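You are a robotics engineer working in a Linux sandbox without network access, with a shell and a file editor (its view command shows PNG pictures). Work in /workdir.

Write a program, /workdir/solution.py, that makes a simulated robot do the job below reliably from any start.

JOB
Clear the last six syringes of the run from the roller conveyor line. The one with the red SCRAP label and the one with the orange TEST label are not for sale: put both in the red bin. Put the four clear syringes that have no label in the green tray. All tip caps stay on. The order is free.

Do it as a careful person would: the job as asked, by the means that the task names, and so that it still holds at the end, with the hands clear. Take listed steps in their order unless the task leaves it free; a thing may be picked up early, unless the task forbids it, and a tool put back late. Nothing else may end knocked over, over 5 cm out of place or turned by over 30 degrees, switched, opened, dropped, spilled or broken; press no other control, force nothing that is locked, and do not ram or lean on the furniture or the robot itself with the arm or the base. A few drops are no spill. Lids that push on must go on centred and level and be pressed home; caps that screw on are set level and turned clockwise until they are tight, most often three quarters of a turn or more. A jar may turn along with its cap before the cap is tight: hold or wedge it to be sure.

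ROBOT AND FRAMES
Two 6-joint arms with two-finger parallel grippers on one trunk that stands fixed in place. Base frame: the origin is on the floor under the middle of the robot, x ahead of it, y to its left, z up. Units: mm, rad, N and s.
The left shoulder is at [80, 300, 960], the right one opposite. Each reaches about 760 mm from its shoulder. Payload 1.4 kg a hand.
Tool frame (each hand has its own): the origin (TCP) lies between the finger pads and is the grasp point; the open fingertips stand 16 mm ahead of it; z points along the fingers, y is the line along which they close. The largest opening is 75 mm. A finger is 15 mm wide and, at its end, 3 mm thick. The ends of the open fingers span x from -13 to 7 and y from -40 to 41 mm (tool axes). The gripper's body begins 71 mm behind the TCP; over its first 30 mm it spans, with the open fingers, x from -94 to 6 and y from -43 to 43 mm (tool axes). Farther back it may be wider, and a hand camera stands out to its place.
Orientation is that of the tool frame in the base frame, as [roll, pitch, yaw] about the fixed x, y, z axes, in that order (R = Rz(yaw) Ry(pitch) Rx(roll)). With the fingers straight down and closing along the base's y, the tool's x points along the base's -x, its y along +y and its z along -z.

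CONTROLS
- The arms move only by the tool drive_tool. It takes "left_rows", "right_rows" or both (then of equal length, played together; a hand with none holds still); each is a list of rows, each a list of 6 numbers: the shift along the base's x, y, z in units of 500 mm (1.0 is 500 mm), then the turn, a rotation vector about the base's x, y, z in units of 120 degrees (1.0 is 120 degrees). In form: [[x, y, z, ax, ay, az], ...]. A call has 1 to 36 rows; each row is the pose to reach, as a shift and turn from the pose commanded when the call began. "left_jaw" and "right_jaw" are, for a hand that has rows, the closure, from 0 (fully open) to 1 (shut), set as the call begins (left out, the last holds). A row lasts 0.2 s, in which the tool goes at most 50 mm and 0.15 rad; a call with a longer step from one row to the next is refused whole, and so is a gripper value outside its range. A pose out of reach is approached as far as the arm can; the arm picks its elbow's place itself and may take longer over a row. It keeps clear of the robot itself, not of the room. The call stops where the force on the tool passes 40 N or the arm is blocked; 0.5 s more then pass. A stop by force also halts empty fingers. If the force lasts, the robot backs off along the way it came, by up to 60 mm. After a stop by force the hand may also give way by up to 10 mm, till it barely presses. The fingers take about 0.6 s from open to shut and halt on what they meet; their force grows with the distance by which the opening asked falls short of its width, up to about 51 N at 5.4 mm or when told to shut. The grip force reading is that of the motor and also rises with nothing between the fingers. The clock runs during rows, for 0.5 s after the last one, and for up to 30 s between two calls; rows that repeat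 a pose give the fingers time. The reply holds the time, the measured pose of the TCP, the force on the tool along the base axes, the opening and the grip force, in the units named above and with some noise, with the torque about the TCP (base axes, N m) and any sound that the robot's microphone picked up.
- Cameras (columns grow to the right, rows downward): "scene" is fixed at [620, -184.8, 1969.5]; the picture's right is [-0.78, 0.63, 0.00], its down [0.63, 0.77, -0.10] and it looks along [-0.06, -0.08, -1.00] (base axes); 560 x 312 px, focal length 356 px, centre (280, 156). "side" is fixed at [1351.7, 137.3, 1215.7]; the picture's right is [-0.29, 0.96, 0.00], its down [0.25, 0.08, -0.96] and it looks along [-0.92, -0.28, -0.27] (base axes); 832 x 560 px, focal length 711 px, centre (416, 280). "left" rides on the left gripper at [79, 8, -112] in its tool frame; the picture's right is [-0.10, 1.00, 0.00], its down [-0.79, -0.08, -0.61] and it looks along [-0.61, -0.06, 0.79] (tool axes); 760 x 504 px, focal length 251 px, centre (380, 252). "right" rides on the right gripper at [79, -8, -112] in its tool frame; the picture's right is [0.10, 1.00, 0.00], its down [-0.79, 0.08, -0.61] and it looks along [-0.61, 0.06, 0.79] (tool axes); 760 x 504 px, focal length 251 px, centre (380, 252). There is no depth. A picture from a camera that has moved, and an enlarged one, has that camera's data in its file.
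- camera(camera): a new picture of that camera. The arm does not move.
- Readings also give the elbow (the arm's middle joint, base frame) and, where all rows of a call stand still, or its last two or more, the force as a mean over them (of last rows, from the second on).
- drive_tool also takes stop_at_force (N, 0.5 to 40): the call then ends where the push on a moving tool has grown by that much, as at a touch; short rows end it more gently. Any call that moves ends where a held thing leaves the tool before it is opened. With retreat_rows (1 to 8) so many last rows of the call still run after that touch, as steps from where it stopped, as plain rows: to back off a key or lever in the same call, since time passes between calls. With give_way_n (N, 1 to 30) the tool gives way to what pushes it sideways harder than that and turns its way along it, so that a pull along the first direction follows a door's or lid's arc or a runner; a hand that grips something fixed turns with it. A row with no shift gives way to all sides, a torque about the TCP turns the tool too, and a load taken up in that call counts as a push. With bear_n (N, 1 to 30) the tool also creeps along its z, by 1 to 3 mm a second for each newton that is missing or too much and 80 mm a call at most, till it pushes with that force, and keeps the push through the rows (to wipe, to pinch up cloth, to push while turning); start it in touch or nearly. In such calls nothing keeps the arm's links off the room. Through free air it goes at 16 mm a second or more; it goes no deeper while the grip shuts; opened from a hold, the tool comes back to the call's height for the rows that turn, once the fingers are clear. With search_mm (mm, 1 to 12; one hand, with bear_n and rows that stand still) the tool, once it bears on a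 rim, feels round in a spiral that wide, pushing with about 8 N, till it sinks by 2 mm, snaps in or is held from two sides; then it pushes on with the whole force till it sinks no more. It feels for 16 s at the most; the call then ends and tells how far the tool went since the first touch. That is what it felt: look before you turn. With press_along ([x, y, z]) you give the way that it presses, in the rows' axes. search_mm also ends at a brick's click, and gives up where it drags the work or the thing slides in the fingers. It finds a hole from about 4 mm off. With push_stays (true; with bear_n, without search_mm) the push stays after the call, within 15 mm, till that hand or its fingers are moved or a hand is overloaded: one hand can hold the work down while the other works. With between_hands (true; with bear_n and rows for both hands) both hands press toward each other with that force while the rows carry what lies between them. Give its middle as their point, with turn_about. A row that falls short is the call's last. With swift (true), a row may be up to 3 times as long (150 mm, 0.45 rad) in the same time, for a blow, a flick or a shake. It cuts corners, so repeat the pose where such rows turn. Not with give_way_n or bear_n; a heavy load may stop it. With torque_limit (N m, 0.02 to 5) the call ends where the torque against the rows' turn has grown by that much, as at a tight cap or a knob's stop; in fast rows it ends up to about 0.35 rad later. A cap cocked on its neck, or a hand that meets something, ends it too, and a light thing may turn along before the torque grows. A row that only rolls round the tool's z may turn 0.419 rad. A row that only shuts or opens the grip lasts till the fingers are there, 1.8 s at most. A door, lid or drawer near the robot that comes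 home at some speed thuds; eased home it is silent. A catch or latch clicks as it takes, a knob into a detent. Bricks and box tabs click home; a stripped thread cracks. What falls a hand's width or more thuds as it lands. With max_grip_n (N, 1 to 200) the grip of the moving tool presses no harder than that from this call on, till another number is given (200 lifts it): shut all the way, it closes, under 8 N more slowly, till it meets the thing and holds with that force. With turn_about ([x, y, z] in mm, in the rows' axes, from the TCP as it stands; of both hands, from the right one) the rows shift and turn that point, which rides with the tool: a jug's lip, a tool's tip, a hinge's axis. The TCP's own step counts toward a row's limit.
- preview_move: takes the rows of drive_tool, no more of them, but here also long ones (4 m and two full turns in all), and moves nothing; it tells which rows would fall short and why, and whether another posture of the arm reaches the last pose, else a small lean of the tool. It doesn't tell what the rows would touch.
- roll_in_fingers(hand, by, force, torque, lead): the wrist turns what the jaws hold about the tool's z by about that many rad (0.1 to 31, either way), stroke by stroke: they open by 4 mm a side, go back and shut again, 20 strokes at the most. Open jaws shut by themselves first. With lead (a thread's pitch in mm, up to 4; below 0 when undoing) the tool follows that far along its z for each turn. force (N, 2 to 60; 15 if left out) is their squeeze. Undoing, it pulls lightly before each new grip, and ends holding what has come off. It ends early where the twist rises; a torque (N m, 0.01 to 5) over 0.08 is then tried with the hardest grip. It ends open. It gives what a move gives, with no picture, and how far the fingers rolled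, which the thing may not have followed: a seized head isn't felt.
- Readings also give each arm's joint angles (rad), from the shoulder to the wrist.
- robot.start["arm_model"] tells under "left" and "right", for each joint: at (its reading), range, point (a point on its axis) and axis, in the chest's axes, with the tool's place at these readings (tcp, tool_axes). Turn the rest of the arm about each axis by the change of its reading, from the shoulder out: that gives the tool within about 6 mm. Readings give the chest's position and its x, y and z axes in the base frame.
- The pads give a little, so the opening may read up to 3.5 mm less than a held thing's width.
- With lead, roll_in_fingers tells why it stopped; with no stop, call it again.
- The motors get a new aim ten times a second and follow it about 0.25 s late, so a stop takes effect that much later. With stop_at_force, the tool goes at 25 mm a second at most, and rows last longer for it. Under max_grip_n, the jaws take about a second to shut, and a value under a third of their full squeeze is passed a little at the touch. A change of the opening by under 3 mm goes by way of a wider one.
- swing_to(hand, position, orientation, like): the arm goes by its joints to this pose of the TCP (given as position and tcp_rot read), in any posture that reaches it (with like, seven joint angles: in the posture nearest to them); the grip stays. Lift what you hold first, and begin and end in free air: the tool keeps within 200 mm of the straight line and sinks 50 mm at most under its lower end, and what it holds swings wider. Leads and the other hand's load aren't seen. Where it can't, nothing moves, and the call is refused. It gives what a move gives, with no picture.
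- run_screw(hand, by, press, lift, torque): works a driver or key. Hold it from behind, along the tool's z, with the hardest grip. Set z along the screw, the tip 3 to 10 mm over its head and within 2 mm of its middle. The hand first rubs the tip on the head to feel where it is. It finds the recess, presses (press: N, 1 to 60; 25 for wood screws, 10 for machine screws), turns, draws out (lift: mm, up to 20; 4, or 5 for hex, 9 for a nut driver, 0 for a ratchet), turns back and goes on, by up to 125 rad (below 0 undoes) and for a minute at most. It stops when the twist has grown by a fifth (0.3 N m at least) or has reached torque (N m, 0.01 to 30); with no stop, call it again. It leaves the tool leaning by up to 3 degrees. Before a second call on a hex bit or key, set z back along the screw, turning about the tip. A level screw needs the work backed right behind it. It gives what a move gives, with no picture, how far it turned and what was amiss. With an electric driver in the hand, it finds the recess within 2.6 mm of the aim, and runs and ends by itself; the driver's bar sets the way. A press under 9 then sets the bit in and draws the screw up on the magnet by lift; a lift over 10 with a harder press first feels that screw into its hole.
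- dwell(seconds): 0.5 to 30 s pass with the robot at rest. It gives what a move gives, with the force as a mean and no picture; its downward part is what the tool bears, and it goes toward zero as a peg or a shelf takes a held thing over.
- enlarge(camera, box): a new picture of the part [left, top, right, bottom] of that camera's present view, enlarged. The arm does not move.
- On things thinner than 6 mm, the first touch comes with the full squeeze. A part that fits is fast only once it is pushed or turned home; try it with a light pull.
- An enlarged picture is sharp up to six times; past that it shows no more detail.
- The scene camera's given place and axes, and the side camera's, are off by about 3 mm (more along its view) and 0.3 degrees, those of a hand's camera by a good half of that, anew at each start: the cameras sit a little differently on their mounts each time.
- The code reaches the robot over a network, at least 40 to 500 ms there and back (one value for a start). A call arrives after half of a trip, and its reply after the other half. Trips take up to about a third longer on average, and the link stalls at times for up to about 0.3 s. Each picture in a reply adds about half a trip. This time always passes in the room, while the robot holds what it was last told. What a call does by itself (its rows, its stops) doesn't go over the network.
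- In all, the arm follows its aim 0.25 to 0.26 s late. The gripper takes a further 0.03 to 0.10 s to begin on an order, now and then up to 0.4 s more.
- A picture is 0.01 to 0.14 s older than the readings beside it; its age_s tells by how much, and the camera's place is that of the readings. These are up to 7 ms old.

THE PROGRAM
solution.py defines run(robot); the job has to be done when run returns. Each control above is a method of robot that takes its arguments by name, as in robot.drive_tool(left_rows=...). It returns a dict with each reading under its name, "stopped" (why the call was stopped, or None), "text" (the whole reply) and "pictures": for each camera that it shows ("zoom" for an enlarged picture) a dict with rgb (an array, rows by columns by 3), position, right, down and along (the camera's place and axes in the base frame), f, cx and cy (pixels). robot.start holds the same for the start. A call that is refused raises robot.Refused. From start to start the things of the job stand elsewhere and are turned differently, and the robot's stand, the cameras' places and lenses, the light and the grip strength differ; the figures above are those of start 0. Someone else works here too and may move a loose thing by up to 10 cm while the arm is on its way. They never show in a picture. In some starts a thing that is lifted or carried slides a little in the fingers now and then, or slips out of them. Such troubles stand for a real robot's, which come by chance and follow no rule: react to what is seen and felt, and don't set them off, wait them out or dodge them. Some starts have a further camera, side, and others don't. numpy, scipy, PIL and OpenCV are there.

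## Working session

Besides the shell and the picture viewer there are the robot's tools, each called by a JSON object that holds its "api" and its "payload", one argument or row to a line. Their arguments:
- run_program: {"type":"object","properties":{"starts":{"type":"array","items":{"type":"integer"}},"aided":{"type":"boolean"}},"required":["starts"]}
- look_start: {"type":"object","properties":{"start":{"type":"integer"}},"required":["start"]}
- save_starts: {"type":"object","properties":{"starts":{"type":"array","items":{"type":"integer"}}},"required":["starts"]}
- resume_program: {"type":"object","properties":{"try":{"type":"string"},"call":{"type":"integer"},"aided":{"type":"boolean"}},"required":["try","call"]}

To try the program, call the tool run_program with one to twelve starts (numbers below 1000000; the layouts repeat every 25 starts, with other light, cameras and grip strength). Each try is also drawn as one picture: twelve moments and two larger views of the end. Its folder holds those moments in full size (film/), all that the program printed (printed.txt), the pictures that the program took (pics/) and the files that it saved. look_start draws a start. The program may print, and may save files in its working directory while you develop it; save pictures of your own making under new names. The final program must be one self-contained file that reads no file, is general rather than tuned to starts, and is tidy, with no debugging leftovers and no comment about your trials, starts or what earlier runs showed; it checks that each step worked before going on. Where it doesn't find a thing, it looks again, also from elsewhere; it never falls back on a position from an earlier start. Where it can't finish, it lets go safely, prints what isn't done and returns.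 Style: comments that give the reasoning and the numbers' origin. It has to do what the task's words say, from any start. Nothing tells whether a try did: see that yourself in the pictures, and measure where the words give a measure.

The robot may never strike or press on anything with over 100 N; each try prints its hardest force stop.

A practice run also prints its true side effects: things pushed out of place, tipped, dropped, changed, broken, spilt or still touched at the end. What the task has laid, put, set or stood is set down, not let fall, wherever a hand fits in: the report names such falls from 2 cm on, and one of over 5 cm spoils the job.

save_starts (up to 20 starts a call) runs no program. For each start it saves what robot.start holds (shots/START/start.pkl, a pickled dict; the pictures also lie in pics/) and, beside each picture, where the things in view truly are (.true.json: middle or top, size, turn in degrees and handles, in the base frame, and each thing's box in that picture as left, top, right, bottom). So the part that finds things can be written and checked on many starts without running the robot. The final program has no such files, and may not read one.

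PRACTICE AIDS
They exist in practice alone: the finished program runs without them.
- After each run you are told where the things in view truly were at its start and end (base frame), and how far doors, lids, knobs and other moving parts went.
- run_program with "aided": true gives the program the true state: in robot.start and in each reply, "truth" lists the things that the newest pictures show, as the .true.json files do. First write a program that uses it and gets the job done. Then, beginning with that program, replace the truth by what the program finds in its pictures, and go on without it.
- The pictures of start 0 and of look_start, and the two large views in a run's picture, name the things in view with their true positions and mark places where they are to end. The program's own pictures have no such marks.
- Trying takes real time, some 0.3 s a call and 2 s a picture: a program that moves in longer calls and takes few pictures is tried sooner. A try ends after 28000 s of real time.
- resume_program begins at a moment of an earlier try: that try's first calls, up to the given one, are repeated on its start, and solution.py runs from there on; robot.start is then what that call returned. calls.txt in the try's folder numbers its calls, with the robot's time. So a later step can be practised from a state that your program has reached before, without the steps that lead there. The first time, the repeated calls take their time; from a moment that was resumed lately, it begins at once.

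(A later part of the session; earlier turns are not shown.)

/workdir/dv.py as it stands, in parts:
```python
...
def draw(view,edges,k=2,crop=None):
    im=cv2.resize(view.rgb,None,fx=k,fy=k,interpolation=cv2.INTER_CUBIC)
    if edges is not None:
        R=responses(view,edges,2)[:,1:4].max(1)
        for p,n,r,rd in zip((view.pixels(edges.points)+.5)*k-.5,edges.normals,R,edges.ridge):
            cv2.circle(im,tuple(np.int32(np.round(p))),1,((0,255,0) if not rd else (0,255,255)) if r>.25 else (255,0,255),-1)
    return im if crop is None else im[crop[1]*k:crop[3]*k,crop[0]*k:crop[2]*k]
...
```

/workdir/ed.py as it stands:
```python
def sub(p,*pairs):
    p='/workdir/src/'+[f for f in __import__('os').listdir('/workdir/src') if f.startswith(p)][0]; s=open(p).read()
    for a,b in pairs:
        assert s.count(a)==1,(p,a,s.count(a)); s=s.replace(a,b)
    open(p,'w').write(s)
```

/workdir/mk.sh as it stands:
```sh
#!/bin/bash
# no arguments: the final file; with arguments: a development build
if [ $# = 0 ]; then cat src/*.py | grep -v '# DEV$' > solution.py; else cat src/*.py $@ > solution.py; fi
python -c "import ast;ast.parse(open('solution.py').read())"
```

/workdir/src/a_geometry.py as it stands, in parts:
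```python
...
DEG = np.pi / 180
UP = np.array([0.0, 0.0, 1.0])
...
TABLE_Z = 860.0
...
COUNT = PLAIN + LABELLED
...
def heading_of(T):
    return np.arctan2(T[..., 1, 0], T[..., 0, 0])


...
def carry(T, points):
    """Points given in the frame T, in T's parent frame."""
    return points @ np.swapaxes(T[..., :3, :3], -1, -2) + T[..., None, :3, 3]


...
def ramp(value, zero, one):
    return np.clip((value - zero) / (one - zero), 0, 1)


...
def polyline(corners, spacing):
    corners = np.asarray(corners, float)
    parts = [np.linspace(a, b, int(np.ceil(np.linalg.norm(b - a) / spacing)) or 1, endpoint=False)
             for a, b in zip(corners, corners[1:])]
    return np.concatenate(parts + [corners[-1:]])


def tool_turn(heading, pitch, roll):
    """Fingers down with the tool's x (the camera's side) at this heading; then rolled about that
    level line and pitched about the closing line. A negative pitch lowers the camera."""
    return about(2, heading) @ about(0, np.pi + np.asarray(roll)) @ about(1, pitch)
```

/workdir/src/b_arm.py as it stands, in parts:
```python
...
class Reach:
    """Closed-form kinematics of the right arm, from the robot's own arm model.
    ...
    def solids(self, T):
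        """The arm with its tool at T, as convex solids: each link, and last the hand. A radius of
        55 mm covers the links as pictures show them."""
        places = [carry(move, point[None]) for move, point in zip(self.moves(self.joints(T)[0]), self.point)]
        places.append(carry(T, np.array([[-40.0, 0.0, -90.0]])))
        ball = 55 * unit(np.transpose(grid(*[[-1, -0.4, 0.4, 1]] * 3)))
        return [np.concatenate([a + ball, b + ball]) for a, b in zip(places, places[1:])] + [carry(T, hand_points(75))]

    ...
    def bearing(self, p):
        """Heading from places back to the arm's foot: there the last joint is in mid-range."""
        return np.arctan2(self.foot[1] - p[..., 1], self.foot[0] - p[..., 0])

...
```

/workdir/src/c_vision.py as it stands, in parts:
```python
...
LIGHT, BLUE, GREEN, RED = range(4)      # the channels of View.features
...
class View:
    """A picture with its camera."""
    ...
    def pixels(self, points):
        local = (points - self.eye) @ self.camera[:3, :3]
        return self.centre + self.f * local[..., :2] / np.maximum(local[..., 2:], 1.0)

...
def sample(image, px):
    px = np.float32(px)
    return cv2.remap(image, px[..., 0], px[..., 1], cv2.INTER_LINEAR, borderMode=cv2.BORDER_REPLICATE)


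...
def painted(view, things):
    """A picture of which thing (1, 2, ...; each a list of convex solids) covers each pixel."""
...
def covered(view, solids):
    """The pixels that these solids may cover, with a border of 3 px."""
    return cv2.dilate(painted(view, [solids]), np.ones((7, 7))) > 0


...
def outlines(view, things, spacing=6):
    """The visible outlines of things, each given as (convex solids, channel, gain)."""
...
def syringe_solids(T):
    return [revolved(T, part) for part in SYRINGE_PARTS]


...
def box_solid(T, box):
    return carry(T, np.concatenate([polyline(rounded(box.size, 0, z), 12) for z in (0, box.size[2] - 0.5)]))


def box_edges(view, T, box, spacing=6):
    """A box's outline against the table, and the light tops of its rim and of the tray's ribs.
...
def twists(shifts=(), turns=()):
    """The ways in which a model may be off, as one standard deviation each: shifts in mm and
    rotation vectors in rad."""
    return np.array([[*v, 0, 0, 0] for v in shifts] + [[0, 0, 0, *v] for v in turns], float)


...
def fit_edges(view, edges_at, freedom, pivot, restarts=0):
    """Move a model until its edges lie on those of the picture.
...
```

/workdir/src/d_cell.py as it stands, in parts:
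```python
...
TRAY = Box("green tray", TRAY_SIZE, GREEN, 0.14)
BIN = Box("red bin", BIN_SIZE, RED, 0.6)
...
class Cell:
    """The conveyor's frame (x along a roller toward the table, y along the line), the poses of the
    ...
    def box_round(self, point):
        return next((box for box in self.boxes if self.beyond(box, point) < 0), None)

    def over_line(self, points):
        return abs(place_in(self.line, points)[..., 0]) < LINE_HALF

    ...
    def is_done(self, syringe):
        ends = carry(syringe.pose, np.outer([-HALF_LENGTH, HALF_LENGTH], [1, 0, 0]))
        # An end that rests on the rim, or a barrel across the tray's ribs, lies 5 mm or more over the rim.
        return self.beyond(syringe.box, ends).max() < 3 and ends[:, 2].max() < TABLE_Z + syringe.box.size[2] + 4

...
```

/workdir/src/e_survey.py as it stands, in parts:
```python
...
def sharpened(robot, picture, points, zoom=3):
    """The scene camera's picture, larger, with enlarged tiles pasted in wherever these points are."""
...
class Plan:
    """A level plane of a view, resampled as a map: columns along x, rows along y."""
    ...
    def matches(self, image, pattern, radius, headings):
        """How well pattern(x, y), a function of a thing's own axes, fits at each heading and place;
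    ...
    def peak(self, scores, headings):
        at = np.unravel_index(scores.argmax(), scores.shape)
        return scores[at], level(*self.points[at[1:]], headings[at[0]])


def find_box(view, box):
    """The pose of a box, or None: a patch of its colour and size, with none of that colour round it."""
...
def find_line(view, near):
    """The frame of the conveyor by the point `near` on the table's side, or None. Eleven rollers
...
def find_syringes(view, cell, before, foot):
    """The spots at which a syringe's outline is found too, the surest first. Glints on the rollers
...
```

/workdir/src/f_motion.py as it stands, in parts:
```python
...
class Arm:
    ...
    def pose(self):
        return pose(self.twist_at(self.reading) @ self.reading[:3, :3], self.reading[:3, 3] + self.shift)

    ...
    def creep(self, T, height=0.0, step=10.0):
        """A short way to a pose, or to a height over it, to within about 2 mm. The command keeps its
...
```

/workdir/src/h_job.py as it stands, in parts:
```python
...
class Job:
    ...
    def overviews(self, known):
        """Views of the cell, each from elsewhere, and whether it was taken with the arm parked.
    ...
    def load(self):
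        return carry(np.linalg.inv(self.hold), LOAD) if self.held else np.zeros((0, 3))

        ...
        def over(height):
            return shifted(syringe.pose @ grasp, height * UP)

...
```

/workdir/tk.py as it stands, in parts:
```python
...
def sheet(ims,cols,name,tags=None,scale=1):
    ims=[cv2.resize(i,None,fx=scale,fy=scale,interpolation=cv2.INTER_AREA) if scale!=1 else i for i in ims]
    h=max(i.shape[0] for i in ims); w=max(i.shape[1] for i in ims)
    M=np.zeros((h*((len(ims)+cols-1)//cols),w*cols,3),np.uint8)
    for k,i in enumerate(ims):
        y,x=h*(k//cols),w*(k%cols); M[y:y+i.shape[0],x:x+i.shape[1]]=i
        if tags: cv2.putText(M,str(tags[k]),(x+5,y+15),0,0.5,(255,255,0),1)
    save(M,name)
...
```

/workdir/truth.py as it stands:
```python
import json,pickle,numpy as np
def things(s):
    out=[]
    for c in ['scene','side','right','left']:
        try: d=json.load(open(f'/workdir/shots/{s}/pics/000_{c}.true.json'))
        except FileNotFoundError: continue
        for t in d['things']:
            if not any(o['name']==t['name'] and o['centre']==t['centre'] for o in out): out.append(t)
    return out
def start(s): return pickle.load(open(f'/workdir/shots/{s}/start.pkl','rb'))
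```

View /workdir/view/a.png

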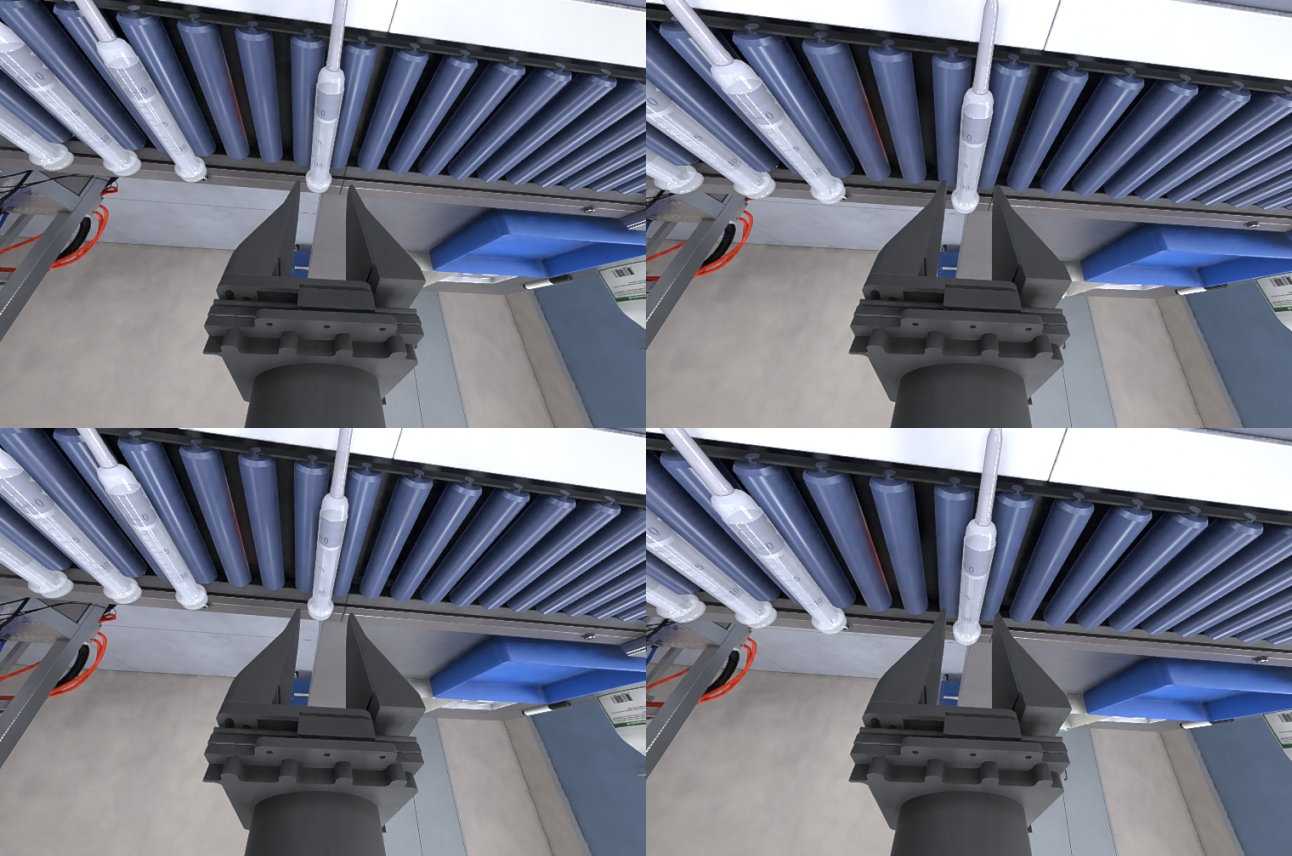

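```bash
cd /workdir; cat > t_press.py <<'E'
import glob,pickle,numpy as np,sys
rows=[]
for f in sorted(sum((glob.glob('runs/%s*/log.pkl'%a) for a in sys.argv[1:]),[])):
    L=pickle.load(open(f,'rb'))['log']
    for i,e in enumerate(L):
        if e['name']=='drive_tool' and e['kw'].get('right_jaw')==1.0:
            p,q=L[i-1],L[i-2]
            if p['name']!='drive_tool' or q['name']!='drive_tool': continue
            rows.append((np.linalg.norm(p['right_ft_force']),p['right_ft_force'][2],q['right_ft_force'][2],e['right_ft_force'][2],p['kw']['right_rows'][-1][2]*500,p['right_position'][2]-q['right_position'][2],len(p['kw']['right_rows']),f[5:-8],p['n']))
A=np.array([r[:7] for r in rows]); print(len(A)); np.set_printoptions(suppress=True)
print('|F| Fz(press) Fz(before) Fz(shut) cmd dz, real dz, rows')
print(np.percentile(A,[0,10,50,90,98,100],axis=0).round(1))
for r in sorted(rows,reverse=True)[:8]: print(np.round(r[:7],1),r[7:])
E
python t_press.py 019 020 021 023 025 027
cat > solution.py <<'E'
def run(robot):
    print(robot.start["text"][:900])
E
```

```text
350
|F| Fz(press) Fz(before) Fz(shut) cmd dz, real dz, rows
[[  0.8  -5.   -3.4  -2.9 -33.5 -19.5   2. ]
 [  4.3   1.8  -0.2   0.2 -19.6 -11.2   3. ]
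 [  7.4   5.7   1.4   3.9 -15.8  -8.2   5. ]
 [  9.8   8.8   2.4   6.6  -9.4  -3.4   6. ]
 [ 12.    9.7   3.    7.7   3.    4.1   8. ]
 [ 15.9  11.5   4.    8.3  37.8  52.5   9. ]]
[15.9  2.  -0.5  0.7 -7.4 -5.4  3. ] ('023_start300', 194)
[14.6 -5.  -3.4 -2.9  3.5 15.   5. ] ('020_start7', 50)
[ 14.4   2.1   0.8   1.7 -11.6 -14.3   4. ] ('023_start313', 140)
[13.7  2.9  0.5  3.1 -2.3  0.3  2. ] ('020_start25', 18)
[13.1 -1.9  1.6  1.2  2.2 -2.2  2. ] ('020_start20', 105)
[ 12.8   6.4   1.3   0.1 -10.7  -4.5   3. ] ('019_start85', 71)
[12.1  0.2 -0.5 -1.6 -2.3 -0.5  4. ] ('020_start11', 57)
[ 12.   11.4   0.    7.1 -14.3  -4.9   5. ] ('021_start220', 174)
```

{"api": "resume_program", "payload": {
  "try": "026_start406",
  "call": 50,
  "aided": true
}}

```text
start 406: the program ran to its end; ended at 70 s after 0 calls; force stops 0; side effects: none; picture: runs/028_start406/film.png
truly, at the start (base frame, mm): syringe middle [471.0, -568.0, 890.0], turned 0.0 degrees; syringe tray middle [568.0, -341.0, 870.0], turned 2.0 degrees; syringe middle [344.0, -567.0, 890.0], turned 0.0 degrees; syringe middle [281.0, -566.0, 890.0], turned 0.0 degrees; syringe middle [217.0, -567.0, 890.0], turned 0.0 degrees; test syringe middle [408.0, -563.0, 890.0], turned 180.0 degrees; reject bin middle [585.0, -175.0, 897.0], turned 90.0 degrees; scrap syringe middle [154.0, -563.0, 890.0], turned 180.0 degrees; tip cap middle [153.0, -497.0, 890.0], turned 180.0 degrees; syringe plunger middle [154.0, -584.0, 890.0], slid to -0.0 (shut 0.0, open 66.0); tip cap middle [217.0, -501.0, 891.0], turned 0.0 degrees; syringe plunger middle [217.0, -588.0, 890.0], slid to 0.0 (shut 0.0, open 66.0); tip cap middle [281.0, -500.0, 891.0], turned 0.0 degrees; syringe plunger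 middle [281.0, -587.0, 890.0], slid to 0.0 (shut 0.0, open 66.0); roller chain middle [296.0, -560.0, 879.0], slid to -0.0 (shut -4.0, open 36.0); tip cap middle [344.0, -501.0, 891.0], turned 0.0 degrees
truly, at the end (base frame, mm): syringe middle [471.0, -568.0, 890.0], turned 0.0 degrees; syringe tray middle [568.0, -341.0, 870.0], turned 2.0 degrees; syringe middle [344.0, -567.0, 890.0], turned 0.0 degrees; syringe middle [281.0, -566.0, 890.0], turned 0.0 degrees; syringe middle [217.0, -567.0, 890.0], turned 0.0 degrees; test syringe middle [601.0, -150.0, 875.0], turned -89.0 degrees; reject bin middle [585.0, -174.0, 897.0], turned 90.0 degrees; scrap syringe middle [154.0, -563.0, 890.0], turned -180.0 degrees; syringe plunger middle [471.0, -589.0, 890.0], slid to 0.0 (shut 0.0, open 66.0); tip cap middle [471.0, -502.0, 890.0], turned 0.0 degrees; syringe plunger middle [344.0, -588.0, 890.0], slid to 0.0 (shut 0.0, open 66.0); tip cap middle [344.0, -501.0, 890.0], turned 0.0 degrees; roller chain middle [296.0, -560.0, 879.0], slid to -0.0 (shut -4.0, open 36.0); syringe plunger middle [281.0, -587.0, 890.0], slid to 0.0 (shut 0.0, open 66.0); tip cap middle [281.0, -500.0, 891.0], turned 0.0 degrees; syringe plunger middle [217.0, -588.0, 890.0], slid to 0.0 (shut 0.0, open 66.0)
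truly, parts that move: syringe plunger slides from 0 (shut) to 66 (open) mm: -0 at the start, -0 to -0 on the way, 0 at the end; roller chain slides from -4 (shut) to 36 (open) mm: -0 at the start, -0 to -0 on the way, -0 at the end; conveyor emergency stop slides from 0 (shut) to 8 (open) mm: 0 at the start, 0 to 0 on the way, 0 at the end; line main switch turns from 0 (shut) to 90 (open) degrees: 90 at the start, 90 to 90 on the way, 90 at the end
time: 69.6
left_position: [397.0, 300.2, 886.8]
left_tcp_rot: [3.135, 0.0, 3.135]
left_ft_force: [-0.1, -0.5, 0.1]
left_moment: [0.03, 0.0, 0.01]
left_width: 75.1
left_finger_force: 0.0
left_joint angles: [0.003, 0.466, 0.0, 1.623, 1.054, 1.578, -0.003]
left_elbow: [196.5, 298.4, 1195.6]
right_position: [468.8, -580.3, 922.8]
right_tcp_rot: [3.105, 0.445, 1.58]
right_ft_force: [-5.8, 3.5, -0.1]
right_moment: [0.0, -0.01, 0.04]
right_width: 34.1
right_finger_force: 0.0
right_joint angles: [-0.553, 0.75, 0.0, 1.021, 1.087, 1.923, 0.949]
right_elbow: [231.5, -405.5, 1152.3]
right joints allow a turn about the tool's z of: [1.047, -3.142]
chest position: [-0.0, 0.0, 959.9]
chest axes: [[1.0, 0.0, 0.0], [0.0, 1.0, 0.0], [0.0, 0.0, 1.0]]
```

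{"api": "resume_program", "payload": {
  "try": "026_start406",
  "call": 51,
  "aided": true
}}

```text
start 406: the program ran to its end; ended at 71 s after 0 calls; force stops 1, the hardest at 40 N; side effects: roller chain is still touched; picture: runs/029_start406/film.png
truly, at the start (base frame, mm): syringe middle [471.0, -568.0, 890.0], turned 0.0 degrees; syringe tray middle [568.0, -341.0, 870.0], turned 2.0 degrees; syringe middle [344.0, -567.0, 890.0], turned 0.0 degrees; syringe middle [281.0, -566.0, 890.0], turned 0.0 degrees; syringe middle [217.0, -567.0, 890.0], turned 0.0 degrees; test syringe middle [408.0, -563.0, 890.0], turned 180.0 degrees; reject bin middle [585.0, -175.0, 897.0], turned 90.0 degrees; scrap syringe middle [154.0, -563.0, 890.0], turned 180.0 degrees; tip cap middle [153.0, -497.0, 890.0], turned 180.0 degrees; syringe plunger middle [154.0, -584.0, 890.0], slid to -0.0 (shut 0.0, open 66.0); tip cap middle [217.0, -501.0, 891.0], turned 0.0 degrees; syringe plunger middle [217.0, -588.0, 890.0], slid to 0.0 (shut 0.0, open 66.0); tip cap middle [281.0, -500.0, 891.0], turned 0.0 degrees; syringe plunger middle [281.0, -587.0, 890.0], slid to 0.0 (shut 0.0, open 66.0); roller chain middle [296.0, -560.0, 879.0], slid to -0.0 (shut -4.0, open 36.0); tip cap middle [344.0, -501.0, 891.0], turned 0.0 degrees
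truly, at the end (base frame, mm): syringe middle [471.0, -568.0, 890.0], turned 0.0 degrees; syringe tray middle [568.0, -341.0, 870.0], turned 2.0 degrees; syringe middle [344.0, -567.0, 890.0], turned 0.0 degrees; syringe middle [281.0, -566.0, 890.0], turned 0.0 degrees; syringe middle [217.0, -567.0, 890.0], turned 0.0 degrees; test syringe middle [601.0, -150.0, 875.0], turned -89.0 degrees; reject bin middle [585.0, -174.0, 897.0], turned 90.0 degrees; scrap syringe middle [154.0, -563.0, 890.0], turned -180.0 degrees; syringe plunger middle [471.0, -589.0, 890.0], slid to 0.0 (shut 0.0, open 66.0); tip cap middle [471.0, -502.0, 890.0], turned 0.0 degrees; syringe plunger middle [344.0, -588.0, 890.0], slid to 0.0 (shut 0.0, open 66.0); tip cap middle [344.0, -501.0, 890.0], turned 0.0 degrees; roller chain middle [296.0, -560.0, 879.0], slid to -0.0 (shut -4.0, open 36.0); syringe plunger middle [281.0, -587.0, 890.0], slid to 0.0 (shut 0.0, open 66.0); tip cap middle [281.0, -500.0, 891.0], turned 0.0 degrees; syringe plunger middle [217.0, -588.0, 890.0], slid to 0.0 (shut 0.0, open 66.0)
truly, parts that move: syringe plunger slides from 0 (shut) to 66 (open) mm: -0 at the start, -0 to -0 on the way, 0 at the end; roller chain slides from -4 (shut) to 36 (open) mm: -0 at the start, -0 to -0 on the way, -0 at the end
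time: 70.7
left_position: [397.0, 300.3, 886.8]
left_tcp_rot: [3.135, 0.0, 3.135]
left_ft_force: [0.1, -0.6, 0.1]
left_moment: [0.03, 0.0, 0.01]
left_width: 75.1
left_finger_force: 0.0
left_joint angles: [0.003, 0.466, 0.0, 1.623, 1.054, 1.578, -0.003]
left_elbow: [195.5, 298.9, 1194.1]
right_position: [468.3, -581.4, 913.6]
right_tcp_rot: [3.105, 0.447, 1.58]
right_ft_force: [-3.5, 2.9, -0.4]
right_moment: [-0.04, 0.01, -0.05]
right_width: 33.8
right_finger_force: 0.0
right_joint angles: [-0.555, 0.752, 0.0, 1.056, 1.051, 1.923, 0.948]
right_elbow: [230.2, -405.4, 1153.1]
right joints allow a turn about the tool's z of: [1.047, -3.142]
chest position: [-0.0, 0.0, 959.9]
chest axes: [[1.0, 0.0, 0.0], [0.0, 1.0, 0.0], [0.0, 0.0, 1.0]]
stops so far: 1, the hardest at 40 N
stopped in row 3 (right hand): the force on the tool passed its limit at 40 N (the readings are from after the stop); t
```

```bash
cd /workdir; ./mk.sh; md5sum solution.py
```

```text
6e95f348a3089c2a9a6bdc31d8efd0e6  solution.py
```

```bash
cd /workdir; cat > t_pics.py <<'E'
"replay the surveys of a final-build try from its saved pictures: t_pics.py run:start"
import sys,json,glob,os
import dv
from dv import *
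np.set_printoptions(suppress=True,linewidth=160)
def P(f):
    j=json.load(open(f[:-4]+'.json')); j['rgb']=cv2.imread(f)[...,::-1].copy(); return j
def views(r,s):
    fs=sorted(glob.glob('runs/%03d_start%s/pics/*.png'%(int(r),s)))
    for i,f in enumerate(fs):
        if not f.endswith('scene.png') or '/000_' in f: continue
        Z=[]
        for g in fs[i+1:]:
            if not g.endswith('zoom.png'): break
            Z.append(P(g))
        pic=P(f); v=View(pic); pts=[]
        for z in Z:
            px=(np.array(z['rgb'].shape[1::-1])/2-[z['cx'],z['cy']])/z['f']; pts.append(v.eye+v.camera[:3,:3]@np.append(px,1)*1000)
        it=iter(Z); R=type('R',(),{'enlarge':staticmethod(lambda **k:{'pictures':{'zoom':next(it)}})})
        yield os.path.basename(f),sharpened(R,pic,np.array(pts))
if __name__=='__main__':
  for a in sys.argv[1:]:
    line=None; foot=np.array([60,-300,919.]); ims=[]
    for name,v in views(*a.split(':')):
        c=Cell(line); c.boxes={b:find_box(v,b) for b in (TRAY,BIN)}
        if any(T is None for T in c.boxes.values()): print(name,'no box'); continue
        if line is None: line=c.line=find_line(v,(c.boxes[TRAY][:3,3]+foot)/2)
        S=find_syringes(v,c,None,foot); print(name,len(S),sum(map(c.is_done,S)))
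        for y in S:
            if c.box_round(y.pose[:3,3]) is TRAY:
                L=np.linalg.inv(c.boxes[TRAY])@y.pose
                if not c.is_done(y) or abs(L[2,0])>.08: print('    ',c.is_done(y),L[:3,3].round(1),np.degrees([heading_of(L),np.arcsin(L[2,0])]).round(1))
        im=v.rgb.copy()
        for y in S:
            e=outlines(v,[(syringe_solids(y.pose),LIGHT,1)],3)
            for p in v.pixels(e.points): cv2.circle(im,tuple(np.int32(p.round())),0,(255,255,0) if c.is_done(y) else (255,0,255),-1)
        for p in v.pixels(box_edges(v,c.boxes[TRAY],TRAY,4).points): cv2.circle(im,tuple(np.int32(p.round())),0,(0,0,255),-1)
        x,y=np.int32(v.pixels(c.boxes[TRAY][:3,3])); ims.append(cv2.resize(im[y-130:y+130,x-130:x+130],None,fx=1.7,fy=1.7))
    sheet(ims[-6:],3,'a')
E
python t_pics.py 26:403
```

```text
002_scene.png 8 0
039_scene.png 8 1
078_scene.png 8 2
112_scene.png 8 3
143_scene.png no box
150_scene.png 5 4
164_scene.png no box
171_scene.png 4 4
187_scene.png no box
194_scene.png no box
210_scene.png 8 4
240_scene.png 8 5
274_scene.png 8 6
```

View /workdir/view/a.png

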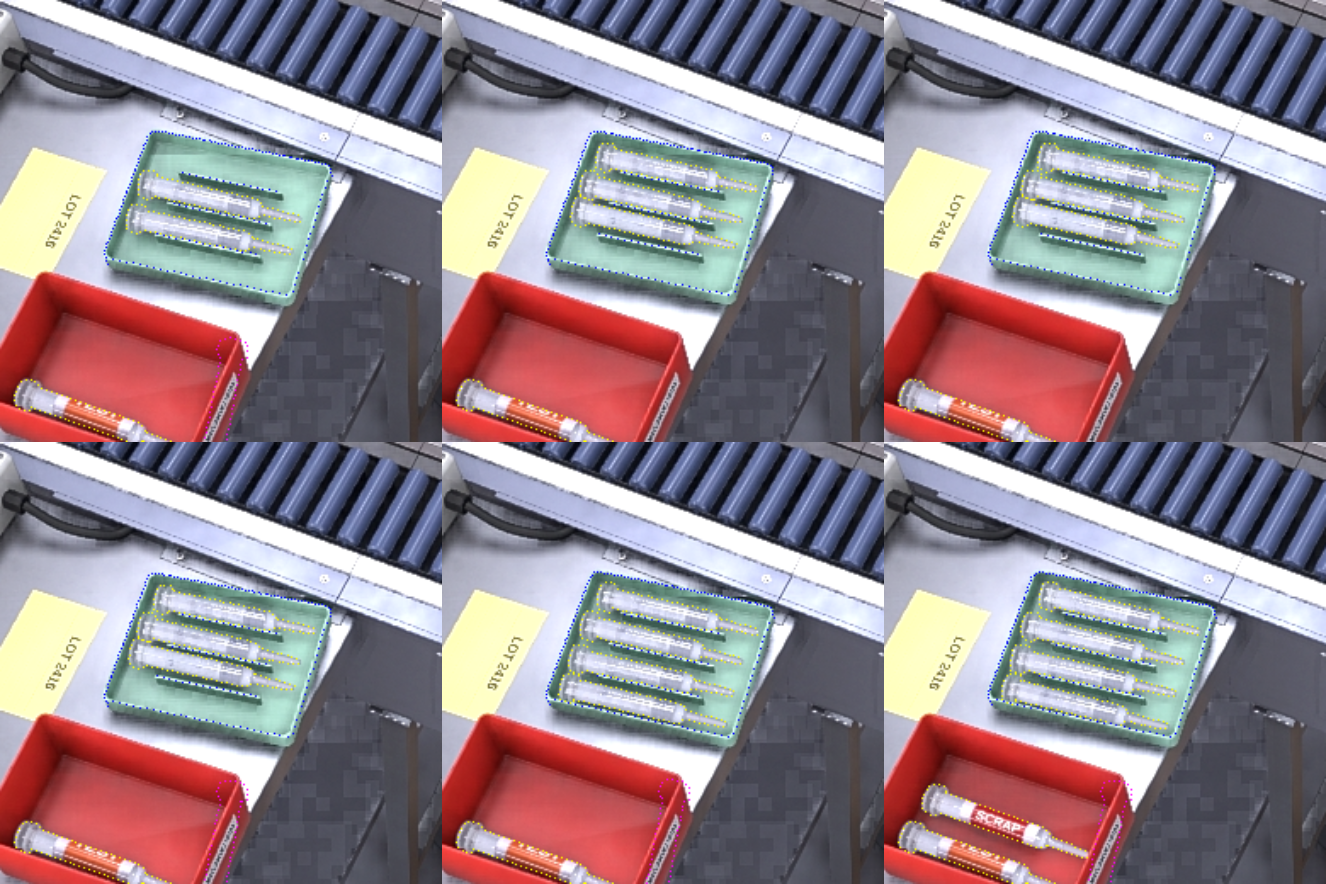

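```bash
cd /workdir; cat > /tmp/t.py <<'E'
import sys; sys.path.insert(0,'/workdir')
from t_pics import *
_f=dv.fit_edges; F=[]
def spy(*a,**k): F.append((_f(*a,**k),a)); return F[-1][0]
dv.fit_edges=spy; ims=[]
_p=dv.Plan.peak; PK=[]
def pk(s,*a): PK.append(_p(s,*a)); return PK[-1]
dv.Plan.peak=pk
for name,v in views(26,403):
    for b in (TRAY,BIN):
        T=find_box(v,b); f,a=F[-1]
        print(name,b.name,T is not None,'%.2f %.2f %.2f'%(PK[-1][0],f.support,f.weakest),PK[-1][1][:2,3],round(heading_of(PK[-1][1])/DEG),(carry(f.move,a[3][None])[0]-a[3]).round(1),end=' | ')
        if T is None:
            x,y=np.int32(v.pixels(a[3])); ims.append(draw(v,a[1](f.move),2,(x-160,y-130,x+160,y+130)))
    print()
    if name[:3] in('002','274'):
        c=Cell(); c.boxes={b:find_box(v,b) for b in (TRAY,BIN)}; foot=np.array([60,-300,919.]); c.line=find_line(v,(c.boxes[TRAY][:3,3]+foot)/2)
        dv.note=print; find_syringes(v,c,None,foot)
sheet(ims,2,'a')
E
python /tmp/t.py
```

```text
002_scene.png green tray True 0.72 0.97 0.94 [ 620. -358.] 15 [-0.2  1.3  0. ] | 002_scene.png red bin True 0.69 1.00 1.00 [ 616. -166.] 0 [-5.2  5.1  0. ] | 
spot [ 456. -556.  890.] 90 0.73 0.86 L0.57
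spot [ 201. -556.  890.] 90 0.73 0.90 L0.63
spot [  17. -577.  892.] -85 0.61 0.19 L0.00
spot [ 519. -557.  890.] 90 0.60 0.83 L0.00
spot [ 329. -559.  890.] 90 0.59 0.91 L0.00
spot [ 392. -560.  890.] 90 0.59 0.89 L0.00
spot [ 265. -560.  890.] 90 0.58 0.89 L0.00
spot [  60. -566.  899.] -125 0.54 0.66 L0.00
spot [ 512. -157.  917.] -81 0.37 0.94 L0.44
039_scene.png green tray True 0.73 0.95 0.92 [ 620. -358.] 15 [-0.   1.4  0. ] | 039_scene.png red bin True 0.69 1.00 1.00 [ 616. -166.] 0 [-5.2  5.1  0. ] | 
078_scene.png green tray True 0.73 0.95 0.92 [ 620. -358.] 15 [-0.   1.4  0. ] | 078_scene.png red bin True 0.69 1.00 1.00 [ 616. -166.] 0 [-5.1  5.1  0. ] | 
112_scene.png green tray True 0.72 0.96 0.91 [ 620. -358.] 15 [-0.   1.5  0. ] | 112_scene.png red bin True 0.69 1.00 1.00 [ 616. -166.] 0 [-5.1  5.1  0. ] | 
143_scene.png green tray False 0.70 0.37 0.15 [ 596. -346.] 95 [5.8 3.2 0. ] | 143_scene.png red bin True 0.69 1.00 1.00 [ 616. -166.] 0 [-5.1  5.1  0. ] | 
150_scene.png green tray True 0.71 0.87 0.82 [ 620. -358.] 10 [0.  1.6 0. ] | 150_scene.png red bin True 0.69 1.00 1.00 [ 616. -166.] 0 [-5.2  5.1  0. ] | 
164_scene.png green tray False 0.70 0.37 0.15 [ 596. -346.] 95 [5.8 3.2 0. ] | 164_scene.png red bin True 0.69 1.00 1.00 [ 616. -166.] 0 [-5.1  5.1  0. ] | 
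171_scene.png green tray True 0.71 0.88 0.81 [ 620. -358.] 10 [0.  1.6 0. ] | 171_scene.png red bin True 0.69 1.00 1.00 [ 616. -166.] 0 [-5.2  5.1  0. ] | 
187_scene.png green tray False 0.70 0.36 0.15 [ 596. -346.] 95 [5.8 3.2 0. ] | 187_scene.png red bin True 0.69 1.00 1.00 [ 616. -166.] 0 [-5.1  5.1  0. ] | 
194_scene.png green tray False 0.71 0.36 0.15 [ 596. -346.] 95 [5.9 3.2 0. ] | 194_scene.png red bin True 0.69 1.00 1.00 [ 616. -166.] 0 [-5.2  5.1  0. ] | 
210_scene.png green tray True 0.70 0.88 0.83 [ 620. -358.] 10 [-0.   1.6  0. ] | 210_scene.png red bin True 0.69 1.00 1.00 [ 616. -166.] 0 [-5.1  5.1  0. ] | 
240_scene.png green tray True 0.72 0.92 0.88 [ 620. -362.] 10 [0.4 4.9 0. ] | 240_scene.png red bin True 0.69 1.00 1.00 [ 616. -166.] 0 [-5.1  5.1  0. ] | 
274_scene.png green tray True 0.73 0.89 0.84 [ 620. -362.] 10 [0.4 4.9 0. ] | 274_scene.png red bin True 0.69 1.00 1.00 [ 616. -166.] 0 [-5.1  5.1  0. ] | 
spot [ 610. -303.  873.] -170 0.71 0.96 L0.00
spot [ 618. -335.  873.] -169 0.70 0.97 L0.00
spot [ 626. -369.  873.] -170 0.68 0.99 L0.00
spot [ 627. -405.  874.] -170 0.64 0.96 L0.00
spot [  11. -560.  890.] 90 0.61 0.06 L0.00
spot [ 617. -172.  873.] -176 0.57 0.92 L0.51
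spot [  55. -579.  900.] 61 0.54 0.66 L0.00
spot [ 616. -133.  875.] -175 0.54 0.98 L0.86
spot [  98. -510.  898.] 6 0.27 0.38 L0.00
spot [ 509. -155.  925.] 107 0.36 0.95 L0.42
```

View /workdir/view/a.png

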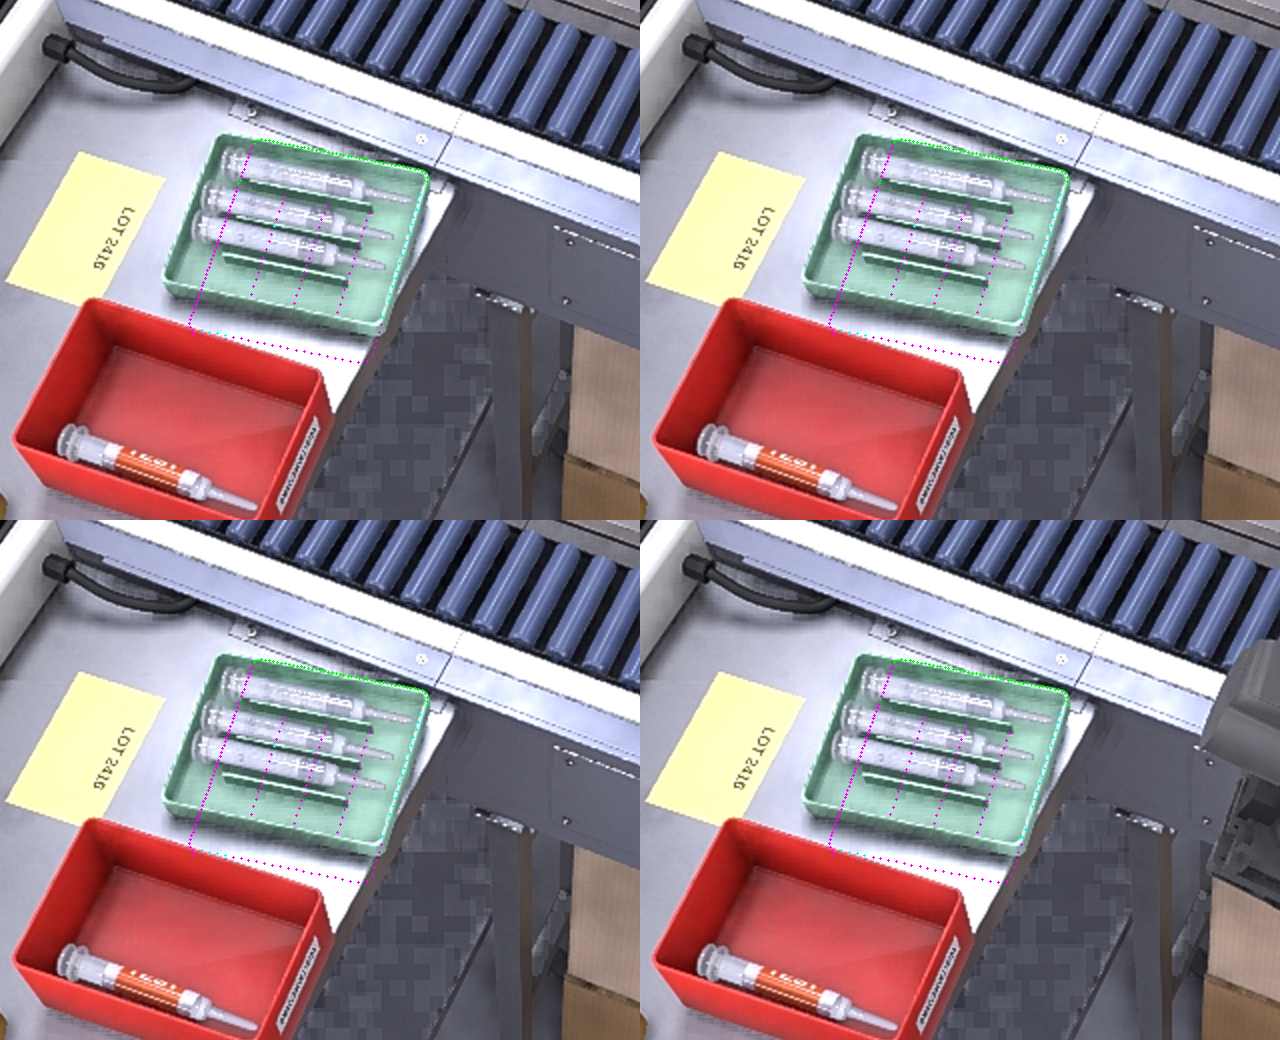

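```bash
cd /workdir; cat > /tmp/t.py <<'E'
import sys; sys.path.insert(0,'/workdir')
from t_pics import *
ims=[]
for name,v in views(26,403):
    if name[:3] in('002','143','274'):
        box=TRAY
        plan = Plan(v, TABLE_Z + 0.7 * box.size[2], 4.0)
        colour = plan.features[..., box.channel]; m=np.median(colour[plan.seen]); print(m)
        colour = ramp(colour - m, 0.25 * box.tint, 0.75 * box.tint)
        c2 = cv2.morphologyEx(colour, cv2.MORPH_CLOSE, cv2.getStructuringElement(cv2.MORPH_ELLIPSE, (9, 9)))
        rgb=sample(v.rgb,plan.px)
        for a in (rgb,np.dstack([colour*255]*3),np.dstack([c2*255]*3)): ims.append(cv2.resize(np.uint8(a)[70:190,100:220],None,fx=2.5,fy=2.5,interpolation=cv2.INTER_NEAREST))
sheet(ims,3,'a')
E
python /tmp/t.py
```

```text
-0.08812241
-0.0890133
-0.088713035
```

View /workdir/view/a.png

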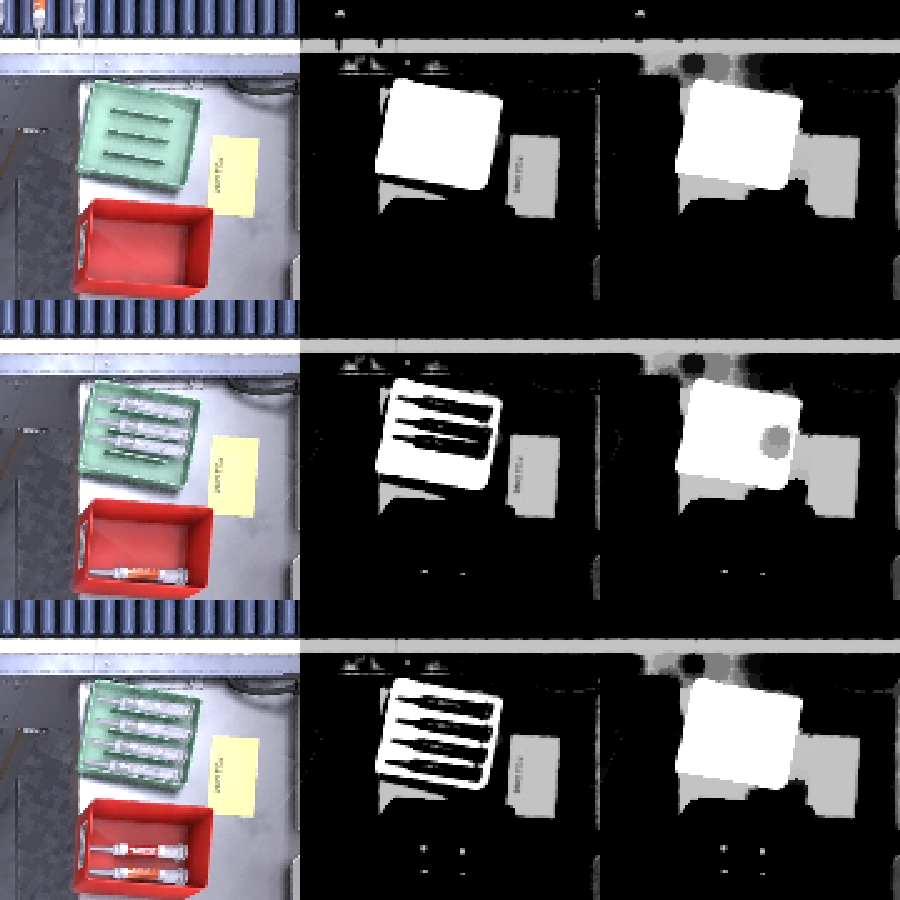

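```bash
cd /workdir; cat > /tmp/e.py <<'E'
from ed import sub
sub('e',
('''    colour = ramp(colour - np.median(colour[plan.seen]), 0.25 * box.tint, 0.75 * box.tint)
''','''    colour = ramp(colour - np.median(colour[plan.seen]), 0.25 * box.tint, 0.75 * box.tint)
    # Bleached pixels have lost the camera's colour cast, and so may seem greener than the table.
    colour[sample(view.rgb, plan.px)[..., :2].min(-1) > 240] = 0
'''),
('''    score, T = plan.peak(plan.matches(colour, pattern, 150, headings), headings)
    T[2, 3] = TABLE_Z
    fit = fit_edges(view, lambda move: box_edges(view, move @ T, box, 4),
                    twists(6 * T[:3, :2].T, [4 * DEG * UP]), T[:3, 3], restarts=6)
    # The arm may hide part of it, so a little under half of its colour and its edges will do.
    return fit.move @ T if score > 0.4 and fit.support > 0.45 and fit.weakest > 0.15 else None
''','''    scores = plan.matches(colour, pattern, 150, headings)
    # The arm may hide part of it, so a little under half of its colour and its edges will do.
    support, found = 0.45, None
    for _ in range(2):
        score, T = plan.peak(scores, headings)
        T[2, 3] = TABLE_Z
        fit = fit_edges(view, lambda move: box_edges(view, move @ T, box, 4),
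                        twists(6 * T[:3, :2].T, [4 * DEG * UP]), T[:3, 3], restarts=6)
        if score > 0.4 and fit.support > support and fit.weakest > 0.15:
            support, found = fit.support, fit.move @ T
        if support > 0.8:
            break
        # The boxes are not far from square, so the patch may have matched best crosswise.
        scores[abs(np.cos(headings - heading_of(T))) > np.cos(45 * DEG)] = 0
    return found
'''),
('''    region = painted(view, [[polyline(band[[0, 1, 3, 2]], 40)],
                            *([box_solid(T, box)] for box, T in cell.boxes.items())])
''','''    parts = [polyline(band[[0, 1, 3, 2]], 40)]
    for box in (TRAY, BIN):
        # Only what shows within the rim counts; the outer walls may bear a white sticker.
        solid = box_solid(cell.boxes[box], box)
        parts += [solid, solid[solid[:, 2] > TABLE_Z + box.size[2] / 2]]
    region = painted(view, [[part] for part in parts])
'''),
('''    for number, box in enumerate(cell.boxes, 2):
''','''    for number, box in ((3, TRAY), (5, BIN)):
'''))
sub('h',
('''        for view, is_parked in self.overviews(known):
            for box in (TRAY, BIN):''','''        unsearched = []
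        for view, is_parked in self.overviews(known):
            for box in (TRAY, BIN):'''),
('''            if not cell.complete:
                continue
            self.cell = cell
            for syringe in find_syringes(view, cell, self.before if is_parked else None, foot):
                is_hidden = self.held and cell.over_line(syringe.pose[:3, 3])
                if len(cell.syringes) < COUNT and not is_hidden and not any(map(syringe.coincides, cell.syringes)):
                    cell.syringes.append(syringe)
            if is_parked and self.before is None:
                view.hidden |= covered(view, [box_solid(T, box) for box, T in cell.boxes.items()]
                                       + [solid for s in cell.syringes for solid in syringe_solids(s.pose)])
                self.before = view
''','''            # Syringes can be told from their ground only once it is known what that ground is.
            unsearched.append((view, is_parked))
            if not cell.complete:
                continue
            self.cell = cell
            while unsearched:
                self.add_syringes(*unsearched.pop(0))
'''),
('''    def survey(self):
''','''    def add_syringes(self, view, is_parked):
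        cell = self.cell
        for syringe in find_syringes(view, cell, self.before if is_parked else None, self.arm.reach.foot):
            is_hidden = self.held and cell.over_line(syringe.pose[:3, 3])
            if len(cell.syringes) < COUNT and not is_hidden and not any(map(syringe.coincides, cell.syringes)):
                cell.syringes.append(syringe)
        if is_parked and self.before is None:
            view.hidden |= covered(view, [box_solid(T, box) for box, T in cell.boxes.items()]
                                   + [solid for s in cell.syringes for solid in syringe_solids(s.pose)])
            self.before = view

    def survey(self):
'''),
('''        arm.creep(over(9))
        # Press once, unless the hand has sunk that far by itself, and again if it hangs high.
''','''        arm.creep(over(9), step=5.0)
        # Press once, unless the hand has sunk that far by itself, and again if it hangs high.
        # Hard fingertips meet hard rollers, so this goes at only 10 mm a second.
'''),
('step=4.0','step=2.0'))
E
python /tmp/e.py
cat > t_all.py <<'E'
"replay the first-park surveys of many tries from their saved pictures; prints the weak ones"
from t_pics import *
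import re
start=pickle.load(open('runs/027_start403/log.pkl','rb'))['start']; reach=Reach(start)
place=np.append(reach.foot[:2]+[150,190],1020); PARK=pose(tool_turn(reach.bearing(place),-20*DEG,0),place)
_f=dv.fit_edges; F=[]
def spy(*a,**k): F.append(_f(*a,**k)); return F[-1]
dv.fit_edges=spy; N=[]; dv.note=lambda *a: N.append(a)
for d in sys.argv[1:]:
    r,s=re.findall(r'(\d+)_start(\d+)',d)[0]; line=None; before=None; out=[]; low=1; margin=9
    for name,v in views(r,s):
        v.hidden=covered(v,reach.solids(PARK)); c=Cell(line)
        for b in (TRAY,BIN):
            F.clear(); T=find_box(v,b); low=min(low,max(f.support for f in F))
            if T is not None: c.boxes[b]=T
            if len(F)>1: out.append('%s %s retry %s'%(name[:3],b.name,[round(float(f.support),2) for f in F]))
        if len(c.boxes)<2: out.append(name[:3]+' NO BOX'); continue
        if line is None: line=c.line=find_line(v,(c.boxes[TRAY][:3,3]+reach.foot)/2)
        N.clear(); S=[]
        for y in find_syringes(v,c,before,reach.foot):
            if not any(map(y.coincides,S)): S.append(y)
        sc=[np.prod([float(x) for x in n[3].split()[:2]]) for n in N]
        if len(S)!=6 or sum(y.labelled for y in S)!=2: out.append('%s n=%d %s'%(name[:3],len(S),[y.pose[:3,3].round().tolist() for y in S[6:]]))
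        else: margin=min(margin,sorted(sc)[-6])
        if before is None:
            v.hidden|=covered(v,[box_solid(T,b) for b,T in c.boxes.items()]+[q for y in S for q in syringe_solids(y.pose)]); before=v
    print(r,s,'box %.2f syr %.2f'%(low,margin),'; '.join(out),flush=True)
E
ls -d runs/026* runs/022* runs/021* runs/023* > /tmp/l; (OMP_NUM_THREADS=1 python t_all.py $(sed -n 1~2p /tmp/l) > /tmp/a1 2>&1 &  OMP_NUM_THREADS=1 python t_all.py $(sed -n 2~2p /tmp/l) > /tmp/a2 2>&1; wait); sort /tmp/a1 /tmp/a2 | cut -c1-200
```

```text
021 200 box 0.96 syr 0.48 
021 201 box 1.00 syr 0.40 
021 206 box 0.93 syr 0.45 
021 207 box 0.97 syr 0.40 
021 210 box 0.81 syr 0.39 
021 211 box 0.92 syr 0.32 
021 213 box 0.95 syr 0.38 185 n=7 [[891.0, -282.0, 871.0]]; 220 n=7 [[891.0, -281.0, 871.0]]; 249 n=8 [[891.0, -281.0, 871.0], [727.0, -446.0, 871.0]]; 285 n=8 [[891.0, -281.0, 871.0], [725.0, -448.0,
021 214 box 0.96 syr 0.26 
021 219 box 0.95 syr 0.43 
021 220 box 0.92 syr 0.54 081 n=7 [[734.0, -627.0, 871.0]]; 116 n=7 [[671.0, -627.0, 871.0]]; 150 n=7 [[734.0, -627.0, 871.0]]; 183 n=7 [[734.0, -627.0, 871.0]]; 221 n=7 [[734.0, -627.0, 871.0]]
021 222 box 0.71 syr 0.34 003 red bin retry [0.75, 0.34]; 042 red bin retry [0.71, 0.34]; 086 red bin retry [0.72, 0.34]; 122 red bin retry [0.73, 0.34]; 157 red bin retry [0.73, 0.34]; 191 red bin re
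021 223 box 0.89 syr 0.48 
022 302 box 1.00 syr 0.38 
022 303 box 0.99 syr 0.39 
022 304 box 0.94 syr 0.41 206 n=7 [[228.0, -555.0, 900.0]]; 217 n=7 [[229.0, -555.0, 900.0]]; 228 n=7 [[232.0, -554.0, 900.0]]
022 305 box 0.85 syr 0.47 
022 308 box 0.93 syr 0.46 
022 309 box 1.00 syr 0.50 
022 312 box 0.76 syr 0.50 182 green tray retry [0.76, 0.52]
022 315 box 1.00 syr 0.42 
022 316 box 1.00 syr 0.48 
022 317 box 0.82 syr 0.45 
023 300 box 0.84 syr 0.42 
023 313 box 1.00 syr 0.39 
023 321 box 0.99 syr 0.46 
023 323 box 0.98 syr 0.39 
023 329 box 0.73 syr 0.34 155 green tray retry [0.73, 0.59]; 187 green tray retry [0.73, 0.59]; 197 green tray retry [0.73, 0.59]; 227 green tray retry [0.74, 0.58]; 237 green tray retry [0.73, 0.58];
023 348 box 0.99 syr 0.36 
023 354 box 0.82 syr 0.38 
026 400 box 0.96 syr 0.40 
026 401 box 0.99 syr 0.42 
026 402 box 1.00 syr 0.40 
026 403 box 0.87 syr 0.47 150 n=6 []; 171 n=6 []; 194 n=6 []
026 404 box 0.87 syr 0.42 
026 405 box 0.99 syr 0.49 
026 406 box 1.00 syr 0.41 
026 407 box 0.92 syr 0.47 
026 408 box 0.84 syr 0.51 
026 409 box 0.94 syr 0.44 
026 410 box 1.00 syr 0.48 223 n=7 [[702.0, -630.0, 871.0]]
026 411 box 1.00 syr 0.47 
```

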